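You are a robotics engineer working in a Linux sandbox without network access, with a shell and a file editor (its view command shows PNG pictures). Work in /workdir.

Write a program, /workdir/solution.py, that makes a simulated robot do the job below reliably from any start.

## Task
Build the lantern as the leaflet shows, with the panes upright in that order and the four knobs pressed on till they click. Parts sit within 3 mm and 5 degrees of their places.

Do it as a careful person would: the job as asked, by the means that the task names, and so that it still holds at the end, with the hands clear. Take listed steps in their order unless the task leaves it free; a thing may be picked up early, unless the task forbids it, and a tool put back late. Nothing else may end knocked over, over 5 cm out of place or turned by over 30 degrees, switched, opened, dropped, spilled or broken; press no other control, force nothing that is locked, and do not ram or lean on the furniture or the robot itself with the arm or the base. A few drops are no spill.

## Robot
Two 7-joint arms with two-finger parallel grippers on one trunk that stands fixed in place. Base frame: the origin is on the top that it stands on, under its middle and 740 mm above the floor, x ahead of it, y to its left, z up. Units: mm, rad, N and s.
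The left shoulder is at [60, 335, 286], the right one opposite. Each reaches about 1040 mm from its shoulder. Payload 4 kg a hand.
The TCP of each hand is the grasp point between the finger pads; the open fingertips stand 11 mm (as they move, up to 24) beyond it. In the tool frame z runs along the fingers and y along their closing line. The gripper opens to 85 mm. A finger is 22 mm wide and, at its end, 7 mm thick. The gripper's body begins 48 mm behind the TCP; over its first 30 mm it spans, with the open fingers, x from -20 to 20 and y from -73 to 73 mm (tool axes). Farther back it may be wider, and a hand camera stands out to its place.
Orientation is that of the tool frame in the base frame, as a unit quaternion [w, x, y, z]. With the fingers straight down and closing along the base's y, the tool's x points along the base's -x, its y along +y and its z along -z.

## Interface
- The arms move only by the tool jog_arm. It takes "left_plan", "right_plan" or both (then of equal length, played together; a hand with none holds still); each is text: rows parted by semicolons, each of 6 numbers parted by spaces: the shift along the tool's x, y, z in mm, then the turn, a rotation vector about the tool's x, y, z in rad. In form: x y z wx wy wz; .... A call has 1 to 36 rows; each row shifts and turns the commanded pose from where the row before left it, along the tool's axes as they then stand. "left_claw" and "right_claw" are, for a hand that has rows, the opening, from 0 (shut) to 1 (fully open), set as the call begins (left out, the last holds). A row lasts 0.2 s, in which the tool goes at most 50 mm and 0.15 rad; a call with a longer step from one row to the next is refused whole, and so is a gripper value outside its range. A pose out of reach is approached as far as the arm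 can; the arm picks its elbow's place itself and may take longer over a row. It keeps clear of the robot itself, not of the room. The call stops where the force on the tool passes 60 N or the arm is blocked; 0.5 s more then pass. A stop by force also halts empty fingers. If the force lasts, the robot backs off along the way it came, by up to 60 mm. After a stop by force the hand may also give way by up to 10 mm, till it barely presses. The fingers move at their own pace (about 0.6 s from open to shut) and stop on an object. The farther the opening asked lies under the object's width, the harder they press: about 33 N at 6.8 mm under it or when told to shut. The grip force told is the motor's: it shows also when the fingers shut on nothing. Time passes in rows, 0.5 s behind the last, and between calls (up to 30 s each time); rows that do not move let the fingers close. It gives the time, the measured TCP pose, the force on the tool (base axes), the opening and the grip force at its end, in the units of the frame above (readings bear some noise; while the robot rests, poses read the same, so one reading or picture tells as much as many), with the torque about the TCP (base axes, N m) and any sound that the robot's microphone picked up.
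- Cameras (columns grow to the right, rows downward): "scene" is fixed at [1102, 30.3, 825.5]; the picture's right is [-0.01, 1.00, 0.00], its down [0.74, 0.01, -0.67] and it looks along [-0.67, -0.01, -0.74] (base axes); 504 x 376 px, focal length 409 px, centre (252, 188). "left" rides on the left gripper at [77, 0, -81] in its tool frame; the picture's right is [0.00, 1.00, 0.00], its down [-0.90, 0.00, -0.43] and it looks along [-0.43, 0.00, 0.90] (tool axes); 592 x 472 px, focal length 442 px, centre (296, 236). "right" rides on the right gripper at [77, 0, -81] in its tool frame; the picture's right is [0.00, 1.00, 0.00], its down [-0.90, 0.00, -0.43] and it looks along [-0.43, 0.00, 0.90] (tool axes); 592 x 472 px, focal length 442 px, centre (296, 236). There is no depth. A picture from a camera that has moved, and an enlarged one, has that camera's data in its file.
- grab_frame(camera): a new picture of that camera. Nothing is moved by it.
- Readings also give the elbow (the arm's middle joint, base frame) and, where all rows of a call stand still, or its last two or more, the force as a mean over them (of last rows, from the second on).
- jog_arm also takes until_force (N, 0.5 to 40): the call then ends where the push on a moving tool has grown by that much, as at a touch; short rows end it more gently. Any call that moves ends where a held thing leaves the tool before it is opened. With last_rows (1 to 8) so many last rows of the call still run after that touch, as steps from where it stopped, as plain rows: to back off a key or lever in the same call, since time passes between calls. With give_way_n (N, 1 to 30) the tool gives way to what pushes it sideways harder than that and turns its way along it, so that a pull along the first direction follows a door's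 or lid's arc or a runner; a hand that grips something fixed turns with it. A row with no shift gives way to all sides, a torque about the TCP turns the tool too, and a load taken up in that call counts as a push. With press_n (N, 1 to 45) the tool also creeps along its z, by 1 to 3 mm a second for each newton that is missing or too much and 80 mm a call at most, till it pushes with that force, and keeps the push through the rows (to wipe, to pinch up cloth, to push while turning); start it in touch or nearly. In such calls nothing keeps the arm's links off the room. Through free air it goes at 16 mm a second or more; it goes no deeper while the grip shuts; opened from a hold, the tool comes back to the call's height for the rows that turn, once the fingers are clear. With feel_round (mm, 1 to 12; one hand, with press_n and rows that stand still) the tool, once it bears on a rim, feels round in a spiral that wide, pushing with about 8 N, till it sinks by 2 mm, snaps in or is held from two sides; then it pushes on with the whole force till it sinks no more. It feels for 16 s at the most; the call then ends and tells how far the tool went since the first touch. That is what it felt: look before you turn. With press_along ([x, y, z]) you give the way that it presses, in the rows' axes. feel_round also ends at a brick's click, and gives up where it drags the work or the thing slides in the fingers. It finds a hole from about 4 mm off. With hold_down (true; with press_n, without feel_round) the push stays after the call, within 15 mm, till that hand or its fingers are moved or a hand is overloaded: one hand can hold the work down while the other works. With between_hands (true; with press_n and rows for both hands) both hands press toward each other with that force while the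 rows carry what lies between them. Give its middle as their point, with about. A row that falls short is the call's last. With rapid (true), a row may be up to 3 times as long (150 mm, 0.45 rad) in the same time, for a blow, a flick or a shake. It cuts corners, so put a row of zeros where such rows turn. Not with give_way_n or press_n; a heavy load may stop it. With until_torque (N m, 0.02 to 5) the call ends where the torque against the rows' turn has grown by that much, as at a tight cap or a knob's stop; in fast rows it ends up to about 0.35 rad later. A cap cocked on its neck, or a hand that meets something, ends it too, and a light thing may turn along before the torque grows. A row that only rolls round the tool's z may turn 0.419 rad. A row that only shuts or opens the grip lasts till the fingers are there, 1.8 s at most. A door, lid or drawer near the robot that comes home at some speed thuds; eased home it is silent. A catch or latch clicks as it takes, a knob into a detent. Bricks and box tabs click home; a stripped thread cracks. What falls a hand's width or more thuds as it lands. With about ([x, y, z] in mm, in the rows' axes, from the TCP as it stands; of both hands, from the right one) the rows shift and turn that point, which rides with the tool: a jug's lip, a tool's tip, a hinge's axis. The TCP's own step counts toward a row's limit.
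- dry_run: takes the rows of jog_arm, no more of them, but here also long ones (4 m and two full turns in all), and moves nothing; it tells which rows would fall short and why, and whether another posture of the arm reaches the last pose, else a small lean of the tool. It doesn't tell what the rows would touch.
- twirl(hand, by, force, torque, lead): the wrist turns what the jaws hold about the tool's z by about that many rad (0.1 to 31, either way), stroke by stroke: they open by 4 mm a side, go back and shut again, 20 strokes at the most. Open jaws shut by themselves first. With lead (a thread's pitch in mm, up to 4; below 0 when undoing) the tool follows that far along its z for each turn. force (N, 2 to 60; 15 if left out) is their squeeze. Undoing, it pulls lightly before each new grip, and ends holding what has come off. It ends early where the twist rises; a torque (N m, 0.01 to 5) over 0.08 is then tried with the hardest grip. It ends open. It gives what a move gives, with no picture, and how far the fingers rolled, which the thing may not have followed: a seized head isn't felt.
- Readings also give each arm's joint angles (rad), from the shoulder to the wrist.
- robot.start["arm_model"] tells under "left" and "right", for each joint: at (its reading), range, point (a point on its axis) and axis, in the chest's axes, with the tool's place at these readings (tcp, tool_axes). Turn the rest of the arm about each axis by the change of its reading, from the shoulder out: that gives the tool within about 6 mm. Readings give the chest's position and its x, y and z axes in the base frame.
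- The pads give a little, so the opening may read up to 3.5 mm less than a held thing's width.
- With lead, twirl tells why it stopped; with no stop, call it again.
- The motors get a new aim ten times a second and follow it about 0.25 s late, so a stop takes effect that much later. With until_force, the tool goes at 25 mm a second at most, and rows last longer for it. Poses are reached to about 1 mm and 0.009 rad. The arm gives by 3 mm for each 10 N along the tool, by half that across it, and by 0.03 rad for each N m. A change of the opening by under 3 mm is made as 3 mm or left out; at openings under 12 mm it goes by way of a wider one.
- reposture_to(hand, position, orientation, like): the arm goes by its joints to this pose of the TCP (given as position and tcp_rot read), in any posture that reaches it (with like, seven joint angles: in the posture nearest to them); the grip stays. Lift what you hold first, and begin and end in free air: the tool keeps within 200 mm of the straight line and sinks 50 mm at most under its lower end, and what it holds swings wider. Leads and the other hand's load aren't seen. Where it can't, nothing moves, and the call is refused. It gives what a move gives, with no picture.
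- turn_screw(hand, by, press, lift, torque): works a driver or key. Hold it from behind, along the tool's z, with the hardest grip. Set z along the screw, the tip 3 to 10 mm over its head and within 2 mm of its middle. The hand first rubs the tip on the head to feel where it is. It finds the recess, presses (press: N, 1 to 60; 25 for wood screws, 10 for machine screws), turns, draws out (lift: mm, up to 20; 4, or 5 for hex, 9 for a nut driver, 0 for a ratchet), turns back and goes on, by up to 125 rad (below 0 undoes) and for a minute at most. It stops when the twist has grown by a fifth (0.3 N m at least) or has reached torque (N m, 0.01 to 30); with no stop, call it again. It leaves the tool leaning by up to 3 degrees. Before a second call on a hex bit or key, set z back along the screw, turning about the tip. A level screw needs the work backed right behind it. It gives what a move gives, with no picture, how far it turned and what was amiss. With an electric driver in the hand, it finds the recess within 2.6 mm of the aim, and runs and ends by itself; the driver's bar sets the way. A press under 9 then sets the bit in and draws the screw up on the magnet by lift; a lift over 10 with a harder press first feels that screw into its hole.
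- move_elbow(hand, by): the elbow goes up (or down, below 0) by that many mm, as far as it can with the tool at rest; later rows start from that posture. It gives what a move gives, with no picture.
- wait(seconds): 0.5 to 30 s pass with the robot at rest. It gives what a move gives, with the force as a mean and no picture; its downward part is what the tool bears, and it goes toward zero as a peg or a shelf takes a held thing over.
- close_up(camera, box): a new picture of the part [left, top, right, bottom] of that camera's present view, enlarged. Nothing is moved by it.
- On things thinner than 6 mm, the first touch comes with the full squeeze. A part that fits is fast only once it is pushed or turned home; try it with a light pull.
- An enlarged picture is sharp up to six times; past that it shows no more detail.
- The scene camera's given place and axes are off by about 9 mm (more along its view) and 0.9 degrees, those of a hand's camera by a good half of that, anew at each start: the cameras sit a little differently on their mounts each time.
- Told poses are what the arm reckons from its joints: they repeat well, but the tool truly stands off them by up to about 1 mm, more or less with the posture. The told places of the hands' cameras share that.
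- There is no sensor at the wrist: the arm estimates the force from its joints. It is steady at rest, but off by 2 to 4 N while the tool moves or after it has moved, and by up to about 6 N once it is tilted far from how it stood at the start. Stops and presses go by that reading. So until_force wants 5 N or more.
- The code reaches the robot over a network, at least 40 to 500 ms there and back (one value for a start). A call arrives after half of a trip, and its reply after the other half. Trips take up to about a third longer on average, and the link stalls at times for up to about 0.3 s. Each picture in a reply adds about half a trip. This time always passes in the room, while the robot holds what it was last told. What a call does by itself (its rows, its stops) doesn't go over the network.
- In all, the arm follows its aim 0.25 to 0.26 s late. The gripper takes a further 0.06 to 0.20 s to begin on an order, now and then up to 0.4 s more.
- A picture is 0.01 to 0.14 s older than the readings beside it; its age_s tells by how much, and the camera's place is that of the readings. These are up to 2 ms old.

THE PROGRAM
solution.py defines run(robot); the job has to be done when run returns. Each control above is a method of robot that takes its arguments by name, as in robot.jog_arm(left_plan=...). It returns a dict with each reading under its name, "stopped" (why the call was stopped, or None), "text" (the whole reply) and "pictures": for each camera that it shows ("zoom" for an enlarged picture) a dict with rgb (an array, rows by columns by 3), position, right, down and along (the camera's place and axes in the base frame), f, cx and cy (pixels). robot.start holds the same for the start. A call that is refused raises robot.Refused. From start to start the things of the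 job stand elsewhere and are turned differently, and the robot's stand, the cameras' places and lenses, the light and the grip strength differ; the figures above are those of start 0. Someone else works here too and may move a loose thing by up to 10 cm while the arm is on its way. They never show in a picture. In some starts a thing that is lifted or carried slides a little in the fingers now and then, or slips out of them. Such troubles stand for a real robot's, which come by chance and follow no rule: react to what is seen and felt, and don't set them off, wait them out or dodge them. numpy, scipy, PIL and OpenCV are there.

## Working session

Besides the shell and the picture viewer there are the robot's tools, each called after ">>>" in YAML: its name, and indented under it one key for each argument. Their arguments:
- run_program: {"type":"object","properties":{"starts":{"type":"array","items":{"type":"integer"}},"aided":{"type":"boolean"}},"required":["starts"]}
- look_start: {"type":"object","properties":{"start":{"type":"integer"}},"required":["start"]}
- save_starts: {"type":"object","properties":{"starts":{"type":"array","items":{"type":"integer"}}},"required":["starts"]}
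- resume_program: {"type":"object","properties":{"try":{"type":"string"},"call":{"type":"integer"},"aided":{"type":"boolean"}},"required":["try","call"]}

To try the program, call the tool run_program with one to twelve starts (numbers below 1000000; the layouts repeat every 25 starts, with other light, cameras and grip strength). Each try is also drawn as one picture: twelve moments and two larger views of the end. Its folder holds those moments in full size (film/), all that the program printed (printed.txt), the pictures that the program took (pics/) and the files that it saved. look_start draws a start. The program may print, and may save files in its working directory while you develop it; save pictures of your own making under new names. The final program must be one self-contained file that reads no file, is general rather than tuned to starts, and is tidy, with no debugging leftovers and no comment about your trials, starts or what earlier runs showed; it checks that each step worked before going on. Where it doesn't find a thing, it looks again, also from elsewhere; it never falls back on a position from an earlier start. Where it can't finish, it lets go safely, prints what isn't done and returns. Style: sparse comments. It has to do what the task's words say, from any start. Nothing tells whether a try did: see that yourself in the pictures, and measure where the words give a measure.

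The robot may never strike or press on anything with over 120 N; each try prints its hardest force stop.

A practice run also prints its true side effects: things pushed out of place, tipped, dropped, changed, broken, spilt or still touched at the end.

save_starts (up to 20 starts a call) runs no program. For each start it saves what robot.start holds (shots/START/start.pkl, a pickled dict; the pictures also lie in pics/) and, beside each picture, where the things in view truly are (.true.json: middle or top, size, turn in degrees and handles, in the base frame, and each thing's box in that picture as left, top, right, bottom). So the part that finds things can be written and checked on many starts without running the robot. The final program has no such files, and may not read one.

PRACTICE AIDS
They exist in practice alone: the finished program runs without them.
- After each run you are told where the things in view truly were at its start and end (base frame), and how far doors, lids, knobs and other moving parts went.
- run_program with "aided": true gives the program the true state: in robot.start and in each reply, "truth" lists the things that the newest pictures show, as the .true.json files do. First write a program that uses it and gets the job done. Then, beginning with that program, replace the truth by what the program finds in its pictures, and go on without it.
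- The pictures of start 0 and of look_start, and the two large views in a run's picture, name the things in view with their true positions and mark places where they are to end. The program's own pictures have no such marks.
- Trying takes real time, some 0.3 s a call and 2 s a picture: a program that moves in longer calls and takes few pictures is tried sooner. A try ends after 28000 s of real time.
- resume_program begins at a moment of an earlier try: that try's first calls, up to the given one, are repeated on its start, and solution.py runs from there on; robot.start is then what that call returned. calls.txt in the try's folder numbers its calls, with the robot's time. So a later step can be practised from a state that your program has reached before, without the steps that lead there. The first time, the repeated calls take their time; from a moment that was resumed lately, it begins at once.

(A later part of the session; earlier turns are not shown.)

View /workdir/v/a.png

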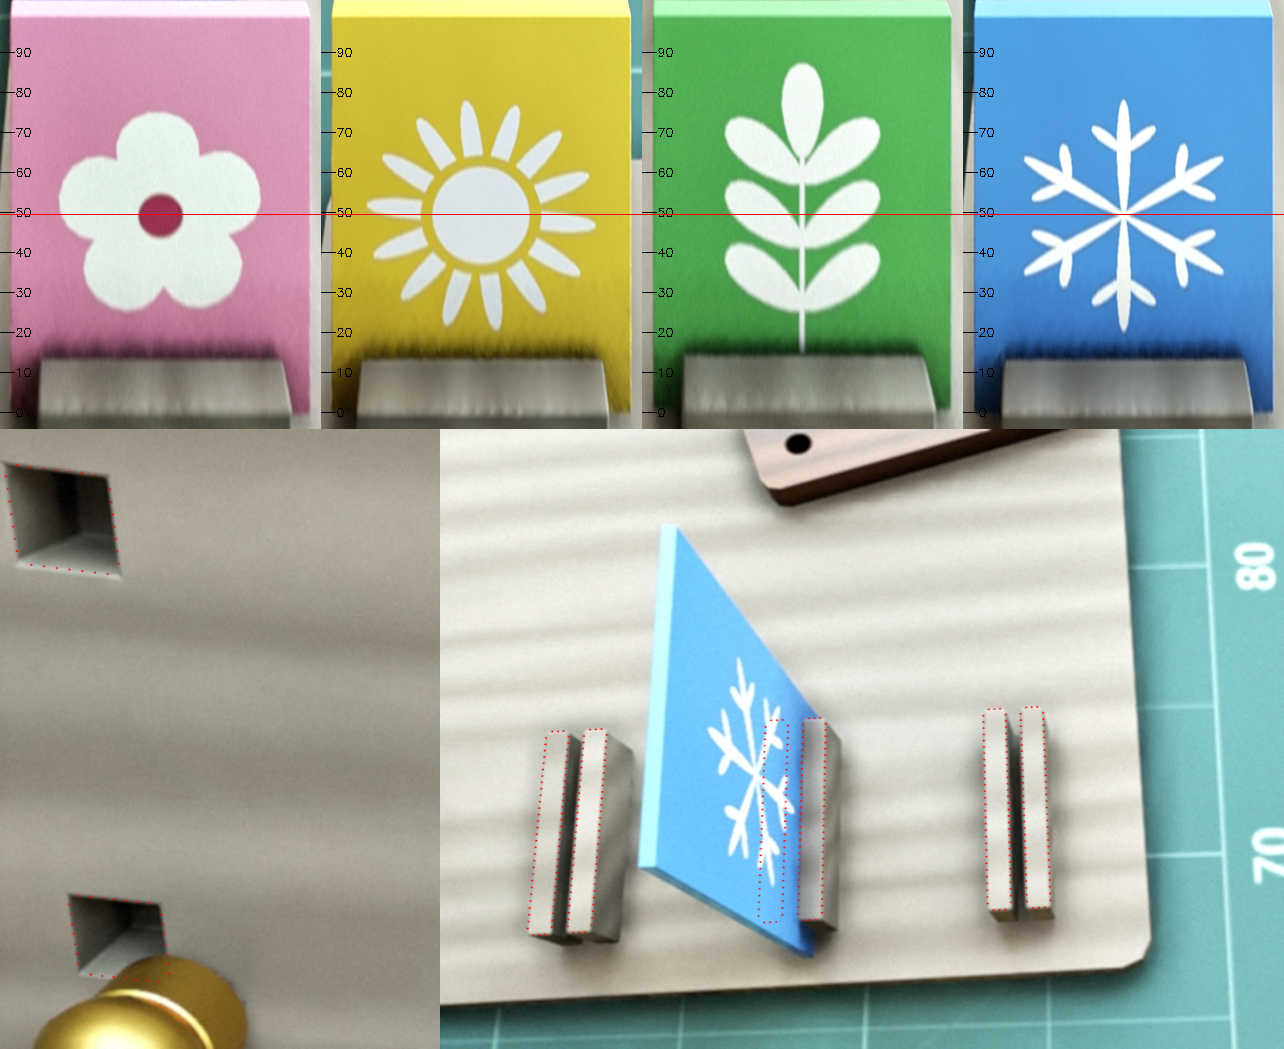

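```bash
cd /workdir && wc -l src/* && cat src/a_geom.py src/b_shapes.py
```

```text
  214 src/a_geom.py
  118 src/b_shapes.py
  318 src/c_vision.py
  306 src/d_arm.py
  260 src/e_bench.py
  107 src/f_plan.py
  349 src/g_build.py
 1672 total
"""Builds the lantern kit: tealight, posts, panes, frame and knobs. Units: mm, rad, N."""
import copy
import itertools
from collections import namedtuple
from functools import lru_cache

import cv2
import numpy as np
from scipy import ndimage
from scipy.optimize import least_squares
from scipy.spatial.transform import Rotation

X, Y, Z = np.eye(3)
DEG = np.pi / 180
CORNERS = np.array([(-1, -1), (1, -1), (1, 1), (-1, 1)], float)
norm = np.linalg.norm
rng = np.random.default_rng(0)


class Trouble(Exception):
    """A step did not work; it may be tried again."""


# ---------------------------------------------------------------- geometry

def unit(v):
    return v / np.maximum(norm(v, axis=-1, keepdims=True), 1e-9)


def turn(vector):
    return cv2.Rodrigues(np.array(vector, float))[0]


def rotvec(R):
    return cv2.Rodrigues(np.ascontiguousarray(R))[0].ravel()


def heading(angle):
    return np.array([np.cos(angle), np.sin(angle), 0.0])


def bearing(v):
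    return np.arctan2(v[1], v[0])


def between(a, b):
    return np.arccos(np.clip(unit(a) @ unit(b), -1, 1))


def wrap(angle):
    return (angle + np.pi) % (2 * np.pi) - np.pi


def swing(a, b):
    """The shortest rotation that takes direction a to direction b."""
    axis = np.cross(a, b)
    return turn((unit(axis) if norm(axis) > 1e-9 else X) * between(a, b))


def flat(v):
    return np.asarray(v, float) * (1, 1, 0)


class Pose:
    def __init__(self, p=(0, 0, 0), R=None):
        self.p = np.array(p, float)
        self.R = np.eye(3) if R is None else R

    x = property(lambda self: self.R[:, 0])
    y = property(lambda self: self.R[:, 1])
    z = property(lambda self: self.R[:, 2])

    def __matmul__(self, other):
        if isinstance(other, Pose):
            return Pose(self.R @ other.p + self.p, self.R @ other.R)
        return np.asarray(other, float) @ self.R.T + self.p

    def inv(self):
        return Pose(-self.p @ self.R, self.R.T)

    def local(self, points):
        return (points - self.p) @ self.R

    def shifted(self, by):
        return Pose(self.p + by, self.R)

    def twisted(self, twist):
        return Pose(self.p + twist[:3], turn(twist[3:]) @ self.R)

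    def toward(self, other, share):
        return self.twisted(share * np.r_[other.p - self.p, rotvec(other.R @ self.R.T)])


def twist_between(a, b):
    return norm(rotvec(a.R @ b.R.T))


def apart(a, b):
    return norm(a.p - b.p) + 100 * twist_between(a, b)


def standing(p, yaw=0.0):
    return Pose(p, turn(Z * yaw))


def freedom(shifts=(), turns=()):
    """The twists that a fit may use, each as long as the doubt about it."""
    return np.array([np.r_[s, 0, 0, 0] for s in shifts] + [np.r_[0, 0, 0, t] for t in turns], float)


class Solid:
    """A box, a rod along z or a ball, given by its half sizes."""

    def __init__(self, kind, pose, half):
        self.kind = kind
        self.pose = pose if isinstance(pose, Pose) else Pose(pose)
        self.half = np.array(half, float)

    def at(self, pose):
        return Solid(self.kind, pose @ self.pose, self.half)

    def grown(self, by):
        return Solid(self.kind, self.pose, self.half + by)

    def distance(self, points):
        q = self.pose.local(points)
        if self.kind == 'ball':
            return norm(q, axis=1) - self.half[0]
        if self.kind == 'rod':
            d = np.c_[norm(q[:, :2], axis=1), abs(q[:, 2])] - self.half[1:]
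        else:
            d = abs(q) - self.half
        return norm(np.maximum(d, 0), axis=1) + np.minimum(d.max(1), 0)

    def hides(self, points, eye):
        half = self.half - 0.08
        q = self.pose.local(points)
        d = self.pose.local(eye) - q + 1e-7
        a, b = (-half - q) / d, (half - q) / d
        enter, leave = np.minimum(a, b).max(1), np.maximum(a, b).min(1)
        if self.kind != 'box':
            k = 3 if self.kind == 'ball' else 2
            q, d = q[:, :k], d[:, :k]
            dd, qd = (d * d).sum(1), (q * d).sum(1)
            root = np.sqrt(np.maximum(qd ** 2 - dd * ((q * q).sum(1) - half[0] ** 2), 0))
            enter, leave = np.maximum(enter, (-qd - root) / dd), np.minimum(leave, (root - qd) / dd)
        return np.maximum(enter, 0) < np.minimum(leave, 1)


def box(low, high):
    low, high = np.array(low, float), np.array(high, float)
    return Solid('box', (low + high) / 2, abs(high - low) / 2)


def rod(radius, low, high, x=0.0, y=0.0):
    return Solid('rod', (x, y, (low + high) / 2), (radius, radius, (high - low) / 2))


def ball(radius, centre):
    return Solid('ball', centre, (radius,) * 3)


def hidden(points, eye, solids):
    out = np.zeros(len(points), bool)
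    rays = unit(points - eye)
    for solid in solids:
        away = solid.pose.p - eye
        near = ~out & (away @ away - (rays @ away) ** 2 < solid.half @ solid.half)
        if near.any():
            out[near] = solid.hides(points[near], eye)
    return out


# Edges are rows of a point and the edge's direction there.
def line(a, b, step):
    a, b = np.array(a, float), np.array(b, float)
    n = max(2, int(norm(b - a) / step))
    return np.c_[a + np.outer((np.arange(n) + 1) / (n + 1), b - a), np.tile(unit(b - a), (n, 1))]


def loop(corners, z, step):
    return np.vstack([line((*a, z), (*b, z), step) for a, b in zip(corners, np.roll(corners, -1, 0))])


def square(half, z, step, centre=(0, 0)):
    return loop(CORNERS * half + centre, z, step)


def ring(radius, z, centre=(0, 0)):
    angles = np.linspace(0, 2 * np.pi, int(16 + 2.5 * radius), endpoint=False)
    c, s = np.cos(angles), np.sin(angles)
    return np.c_[centre[0] + radius * c, centre[1] + radius * s, z + 0 * c, -s, c, 0 * c]


def moved(edges, pose):
    return np.c_[pose @ edges[:, :3], edges[:, 3:] @ pose.R.T]


def contour(profile, eye):
    """The outline that a body of revolution, given as (radius, height) pairs, shows to eye."""
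    profile = np.array(profile, float)
    normals = unit(np.diff(profile, axis=0)[:, ::-1] * (1, -1))
    out = [np.zeros((0, 6))]
    for k, ((r, z), (r2, z2), (nr, nz)) in enumerate(zip(profile, profile[1:], normals)):
        cos = (r - nz * (eye[2] - z) / max(nr, 1e-6)) / max(norm(eye[:2]), 1e-6)
        if abs(cos) < 1:
            for side in (-1, 1):
                way = heading(bearing(eye) + side * np.arccos(cos))
                out.append(line(way * r + Z * z, way * r2 + Z * z2, 1.5))
        if k and normals[k - 1, 1] < nz:
            rim = ring(r, z)
            sight = np.c_[rim[:, :2] @ eye[:2] / r - r, eye[2] - rim[:, 2]]
            out.append(rim[(sight @ normals[k - 1]) * (sight @ normals[k]) < 0])
    return np.vstack(out)


# ---------------------------------------------------------------- the kit

class Shape:
    """What a thing is made of: solids, sharp edges, turned surfaces, and points that have or lack its colour."""

    def __init__(self, name, colour, solids, edges, lathes=(), halo=(7, 7, 7), cues=None):
        self.name, self.colour, self.solids, self.lathes = name, colour, solids, lathes
        self.edges = np.vstack(edges)
        self.hull = np.vstack([self.edges] + [ring(r, z)[::3] for profile in lathes for r, z in profile])[:, :3]
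        cube = np.array(list(itertools.product((-1, 1), repeat=3)))
        self.corners = np.vstack([s.pose @ (cube * s.half) for s in solids])
        low, high = self.corners.min(0), self.corners.max(0)
        self.centre, self.radius = (low + high) / 2, norm(high - low) / 2
        if cues is None:
            cloud = rng.uniform(low - halo, high + halo, (20000, 3))
            gap = np.min([s.distance(cloud) for s in solids], axis=0) / max(halo)
            cues = {(colour, 1): cloud[gap < 0][:150], (colour, -1): cloud[(gap > 0.5) & (gap < 1)][:150]}
        self.cues, self.inside = cues, cues[colour, 1]

    def outline(self, eye):
        return np.vstack([self.edges] + [contour(profile, eye) for profile in self.lathes])


class Thing:
    def __init__(self, shape, pose):
        self.shape, self.pose = shape, pose

    centre = property(lambda self: self.pose @ self.shape.centre)
    corners = property(lambda self: self.pose @ self.shape.corners)
    solids = property(lambda self: [s.at(self.pose) for s in self.shape.solids])
    lean = property(lambda self: between(self.pose.z, Z))


def solids_of(things):
    return [s for thing in things for s in thing.solids]


def copies(things, change=Pose()):
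    return [Thing(t.shape, change @ t.pose) for t in things]


def displace(things, change):
    for thing in things:
        thing.pose = change @ thing.pose


def assembly(name, colour, things):
    keys = sorted({key for t in things for key in t.shape.cues})
    cues = {key: rng.permutation(np.vstack([t.pose @ t.shape.cues[key] for t in things if key in t.shape.cues]))
            for key in keys}
    edges = [moved(t.shape.edges[::4 if k else 1], t.pose) for k, t in enumerate(things)]
    return Shape(name, colour, solids_of(things), edges, cues=cues)


def pane(name, colour):
    rim = CORNERS * (37.5, 1.5)
    return Shape(name, colour, [box((-37.5, -1.5, 0), (37.5, 1.5, 99))],
                 [loop(rim, z, 4) for z in (0, 99)] + [line((*c, 0), (*c, 99), 4) for c in rim]
                 + [line((x, -1.2, z), (x, 1.2, z), 0.4) for x in (-37.5, 37.5) for z in (0, 99)], halo=(12, 0, 12))


PITCH, DECK, TENON, BODY, PIN, FRAME_THICK, RECESS = 42.0, 20.0, 12.0, 100.0, 118.0, 10.0, 4.0

BASE = Shape('base', 'brown', [box((-56, -56, 0), (56, 56, DECK - 0.6))],
             [square(55.7, DECK, 6), square(56, 0, 12), ring(19.4, DECK - 0.5)]
             + [square(5.4, DECK - 0.6, 1.5, c * PITCH) for c in CORNERS], halo=(14, 14, 0))

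SECTION = np.array([(-8, -8), (8, -8), (8, -2.15), (4, -2.15), (4, 2.15), (8, 2.15), (8, 8),
                    (2.15, 8), (2.15, 4), (-2.15, 4), (-2.15, 8), (-8, 8)]).clip(-7.92, 7.92)
POST = Shape('post', 'tan',
             [box((-7.92, -7.92, 0), (x, y, BODY)) for x, y in ((7.92, -2.15), (4, 4), (-2.15, 7.92))]
             + [box((2.15, 2.15, 0), (7.92, 7.92, BODY)), box((-5, -5, -TENON), (5, 5, 0)), rod(3.5, BODY, PIN - 1.2)],
             [loop(SECTION, 0, 1.5), loop(SECTION, BODY, 1), square(5, -TENON, 1), ring(2.3, PIN)]
             + [line((*c, 0), (*c, BODY), 5) for c in SECTION if abs(c).max() > 7],
             [[(3.5, BODY), (3.5, PIN - 1.2), (2.3, PIN)]])

FRAME = Shape('frame', 'brown',
              [box((-56, 32, 0), (56, 56, FRAME_THICK)).at(standing((0, 0, 0), k * 90 * DEG)) for k in range(4)],
              [square(half, z, step) for half in (56, 32) for z, step in ((0, 8), (FRAME_THICK, 4))]
              + [ring(4.1, FRAME_THICK, c * PITCH) for c in CORNERS], halo=(12, 12, 0))

TEALIGHT = Shape('tealight', 'white', [rod(18.3, 0.2, 15.8), rod(3, 16, 30)], [ring(18.3, 0.2), ring(18.3, 15.8)],
                 [[(18.5, 0), (18.5, 16)], [(1.8, 17), (4.4, 22), (3.2, 29), (0.1, 35)]])

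KNOB_HEIGHT = 22.0
KNOB = Shape('knob', 'gold', [rod(8.2, 0, 8.9), rod(9.2, 11.3, 15), rod(7.7, 10, 18.9), rod(4, 18, 21.4)],
             [ring(8.25, 0.1), ring(4.6, 0), ring(8.2, 9.1)],
             [[(8.5, 0.5), (8.5, 8.7)], [(7.9, 9.4), (9.2, 11.3), (9.7, 14.1), (7.9, 18.9), (4.1, 21.5), (0.1, 22)]], halo=(5, 5, 5))

# In the leaflet's order, anticlockwise from above.
PANES = [pane('blossom pane', 'pink'), pane('sun pane', 'yellow'), pane('leaf pane', 'green'), pane('snowflake pane', 'blue')]

HOLES = [Pose((x, 75, 16)) for x in (-78, -26, 26, 78)]
POST_BOARD = Shape('post board', 'board', [box((-110, -120, 0), (110, 120, 16))],
                   [loop(CORNERS * (110, 120), z, 5) for z in (0, 16)], halo=(20, 20, 0))
POST_RACK = assembly('post rack', 'tan', [Thing(POST_BOARD, Pose())] + [Thing(POST, hole) for hole in HOLES])

SLOTS = [Pose((-75, y, 9)) for y in (-87, -29, 29, 87)]
PANE_BOARD = Shape('pane board', 'board', [box((-120, -120, 0), (120, 120, 9))]
                   + [box((-30, 2 * s, 0), (30, 8 * s, 16)).at(slot) for slot in SLOTS for s in (-1, 1)],
                   [square(120, z, 5) for z in (0, 9)], halo=(20, 20, 0))
PANE_RACK = assembly('pane rack', 'stained', [Thing(PANE_BOARD, Pose())] + [Thing(pane('pane', 'stained'), s) for s in SLOTS])

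LEAFLET = Shape('leaflet', 'paper', [box((-210, 0, -3), (210, 297, 0))],
                [loop(CORNERS * (210, 148.5) + (0, 148.5), 0, 10)], halo=(30, 30, 0))
LEAFLET_REST = Pose((0, 0, 2), turn(X * 62 * DEG))

STEPS = [TEALIGHT] + [POST] * 4 + PANES + [FRAME] + [KNOB] * 4

# Where the parts belong, in the base's frame.
QUARTERS = [standing((0, 0, 0), k * 90 * DEG) for k in range(4)]
POST_SEATS = [q @ Pose((-PITCH, -PITCH, DECK)) for q in QUARTERS]
PANE_SEATS = [q @ Pose((0, -PITCH, DECK)) for q in QUARTERS]
KNOB_SEATS = [seat.shifted(Z * (BODY + FRAME_THICK)) for seat in POST_SEATS]
FRAME_SEAT = Pose(Z * (DECK + BODY))
TEALIGHT_SEAT = Pose(Z * (DECK - RECESS))
```

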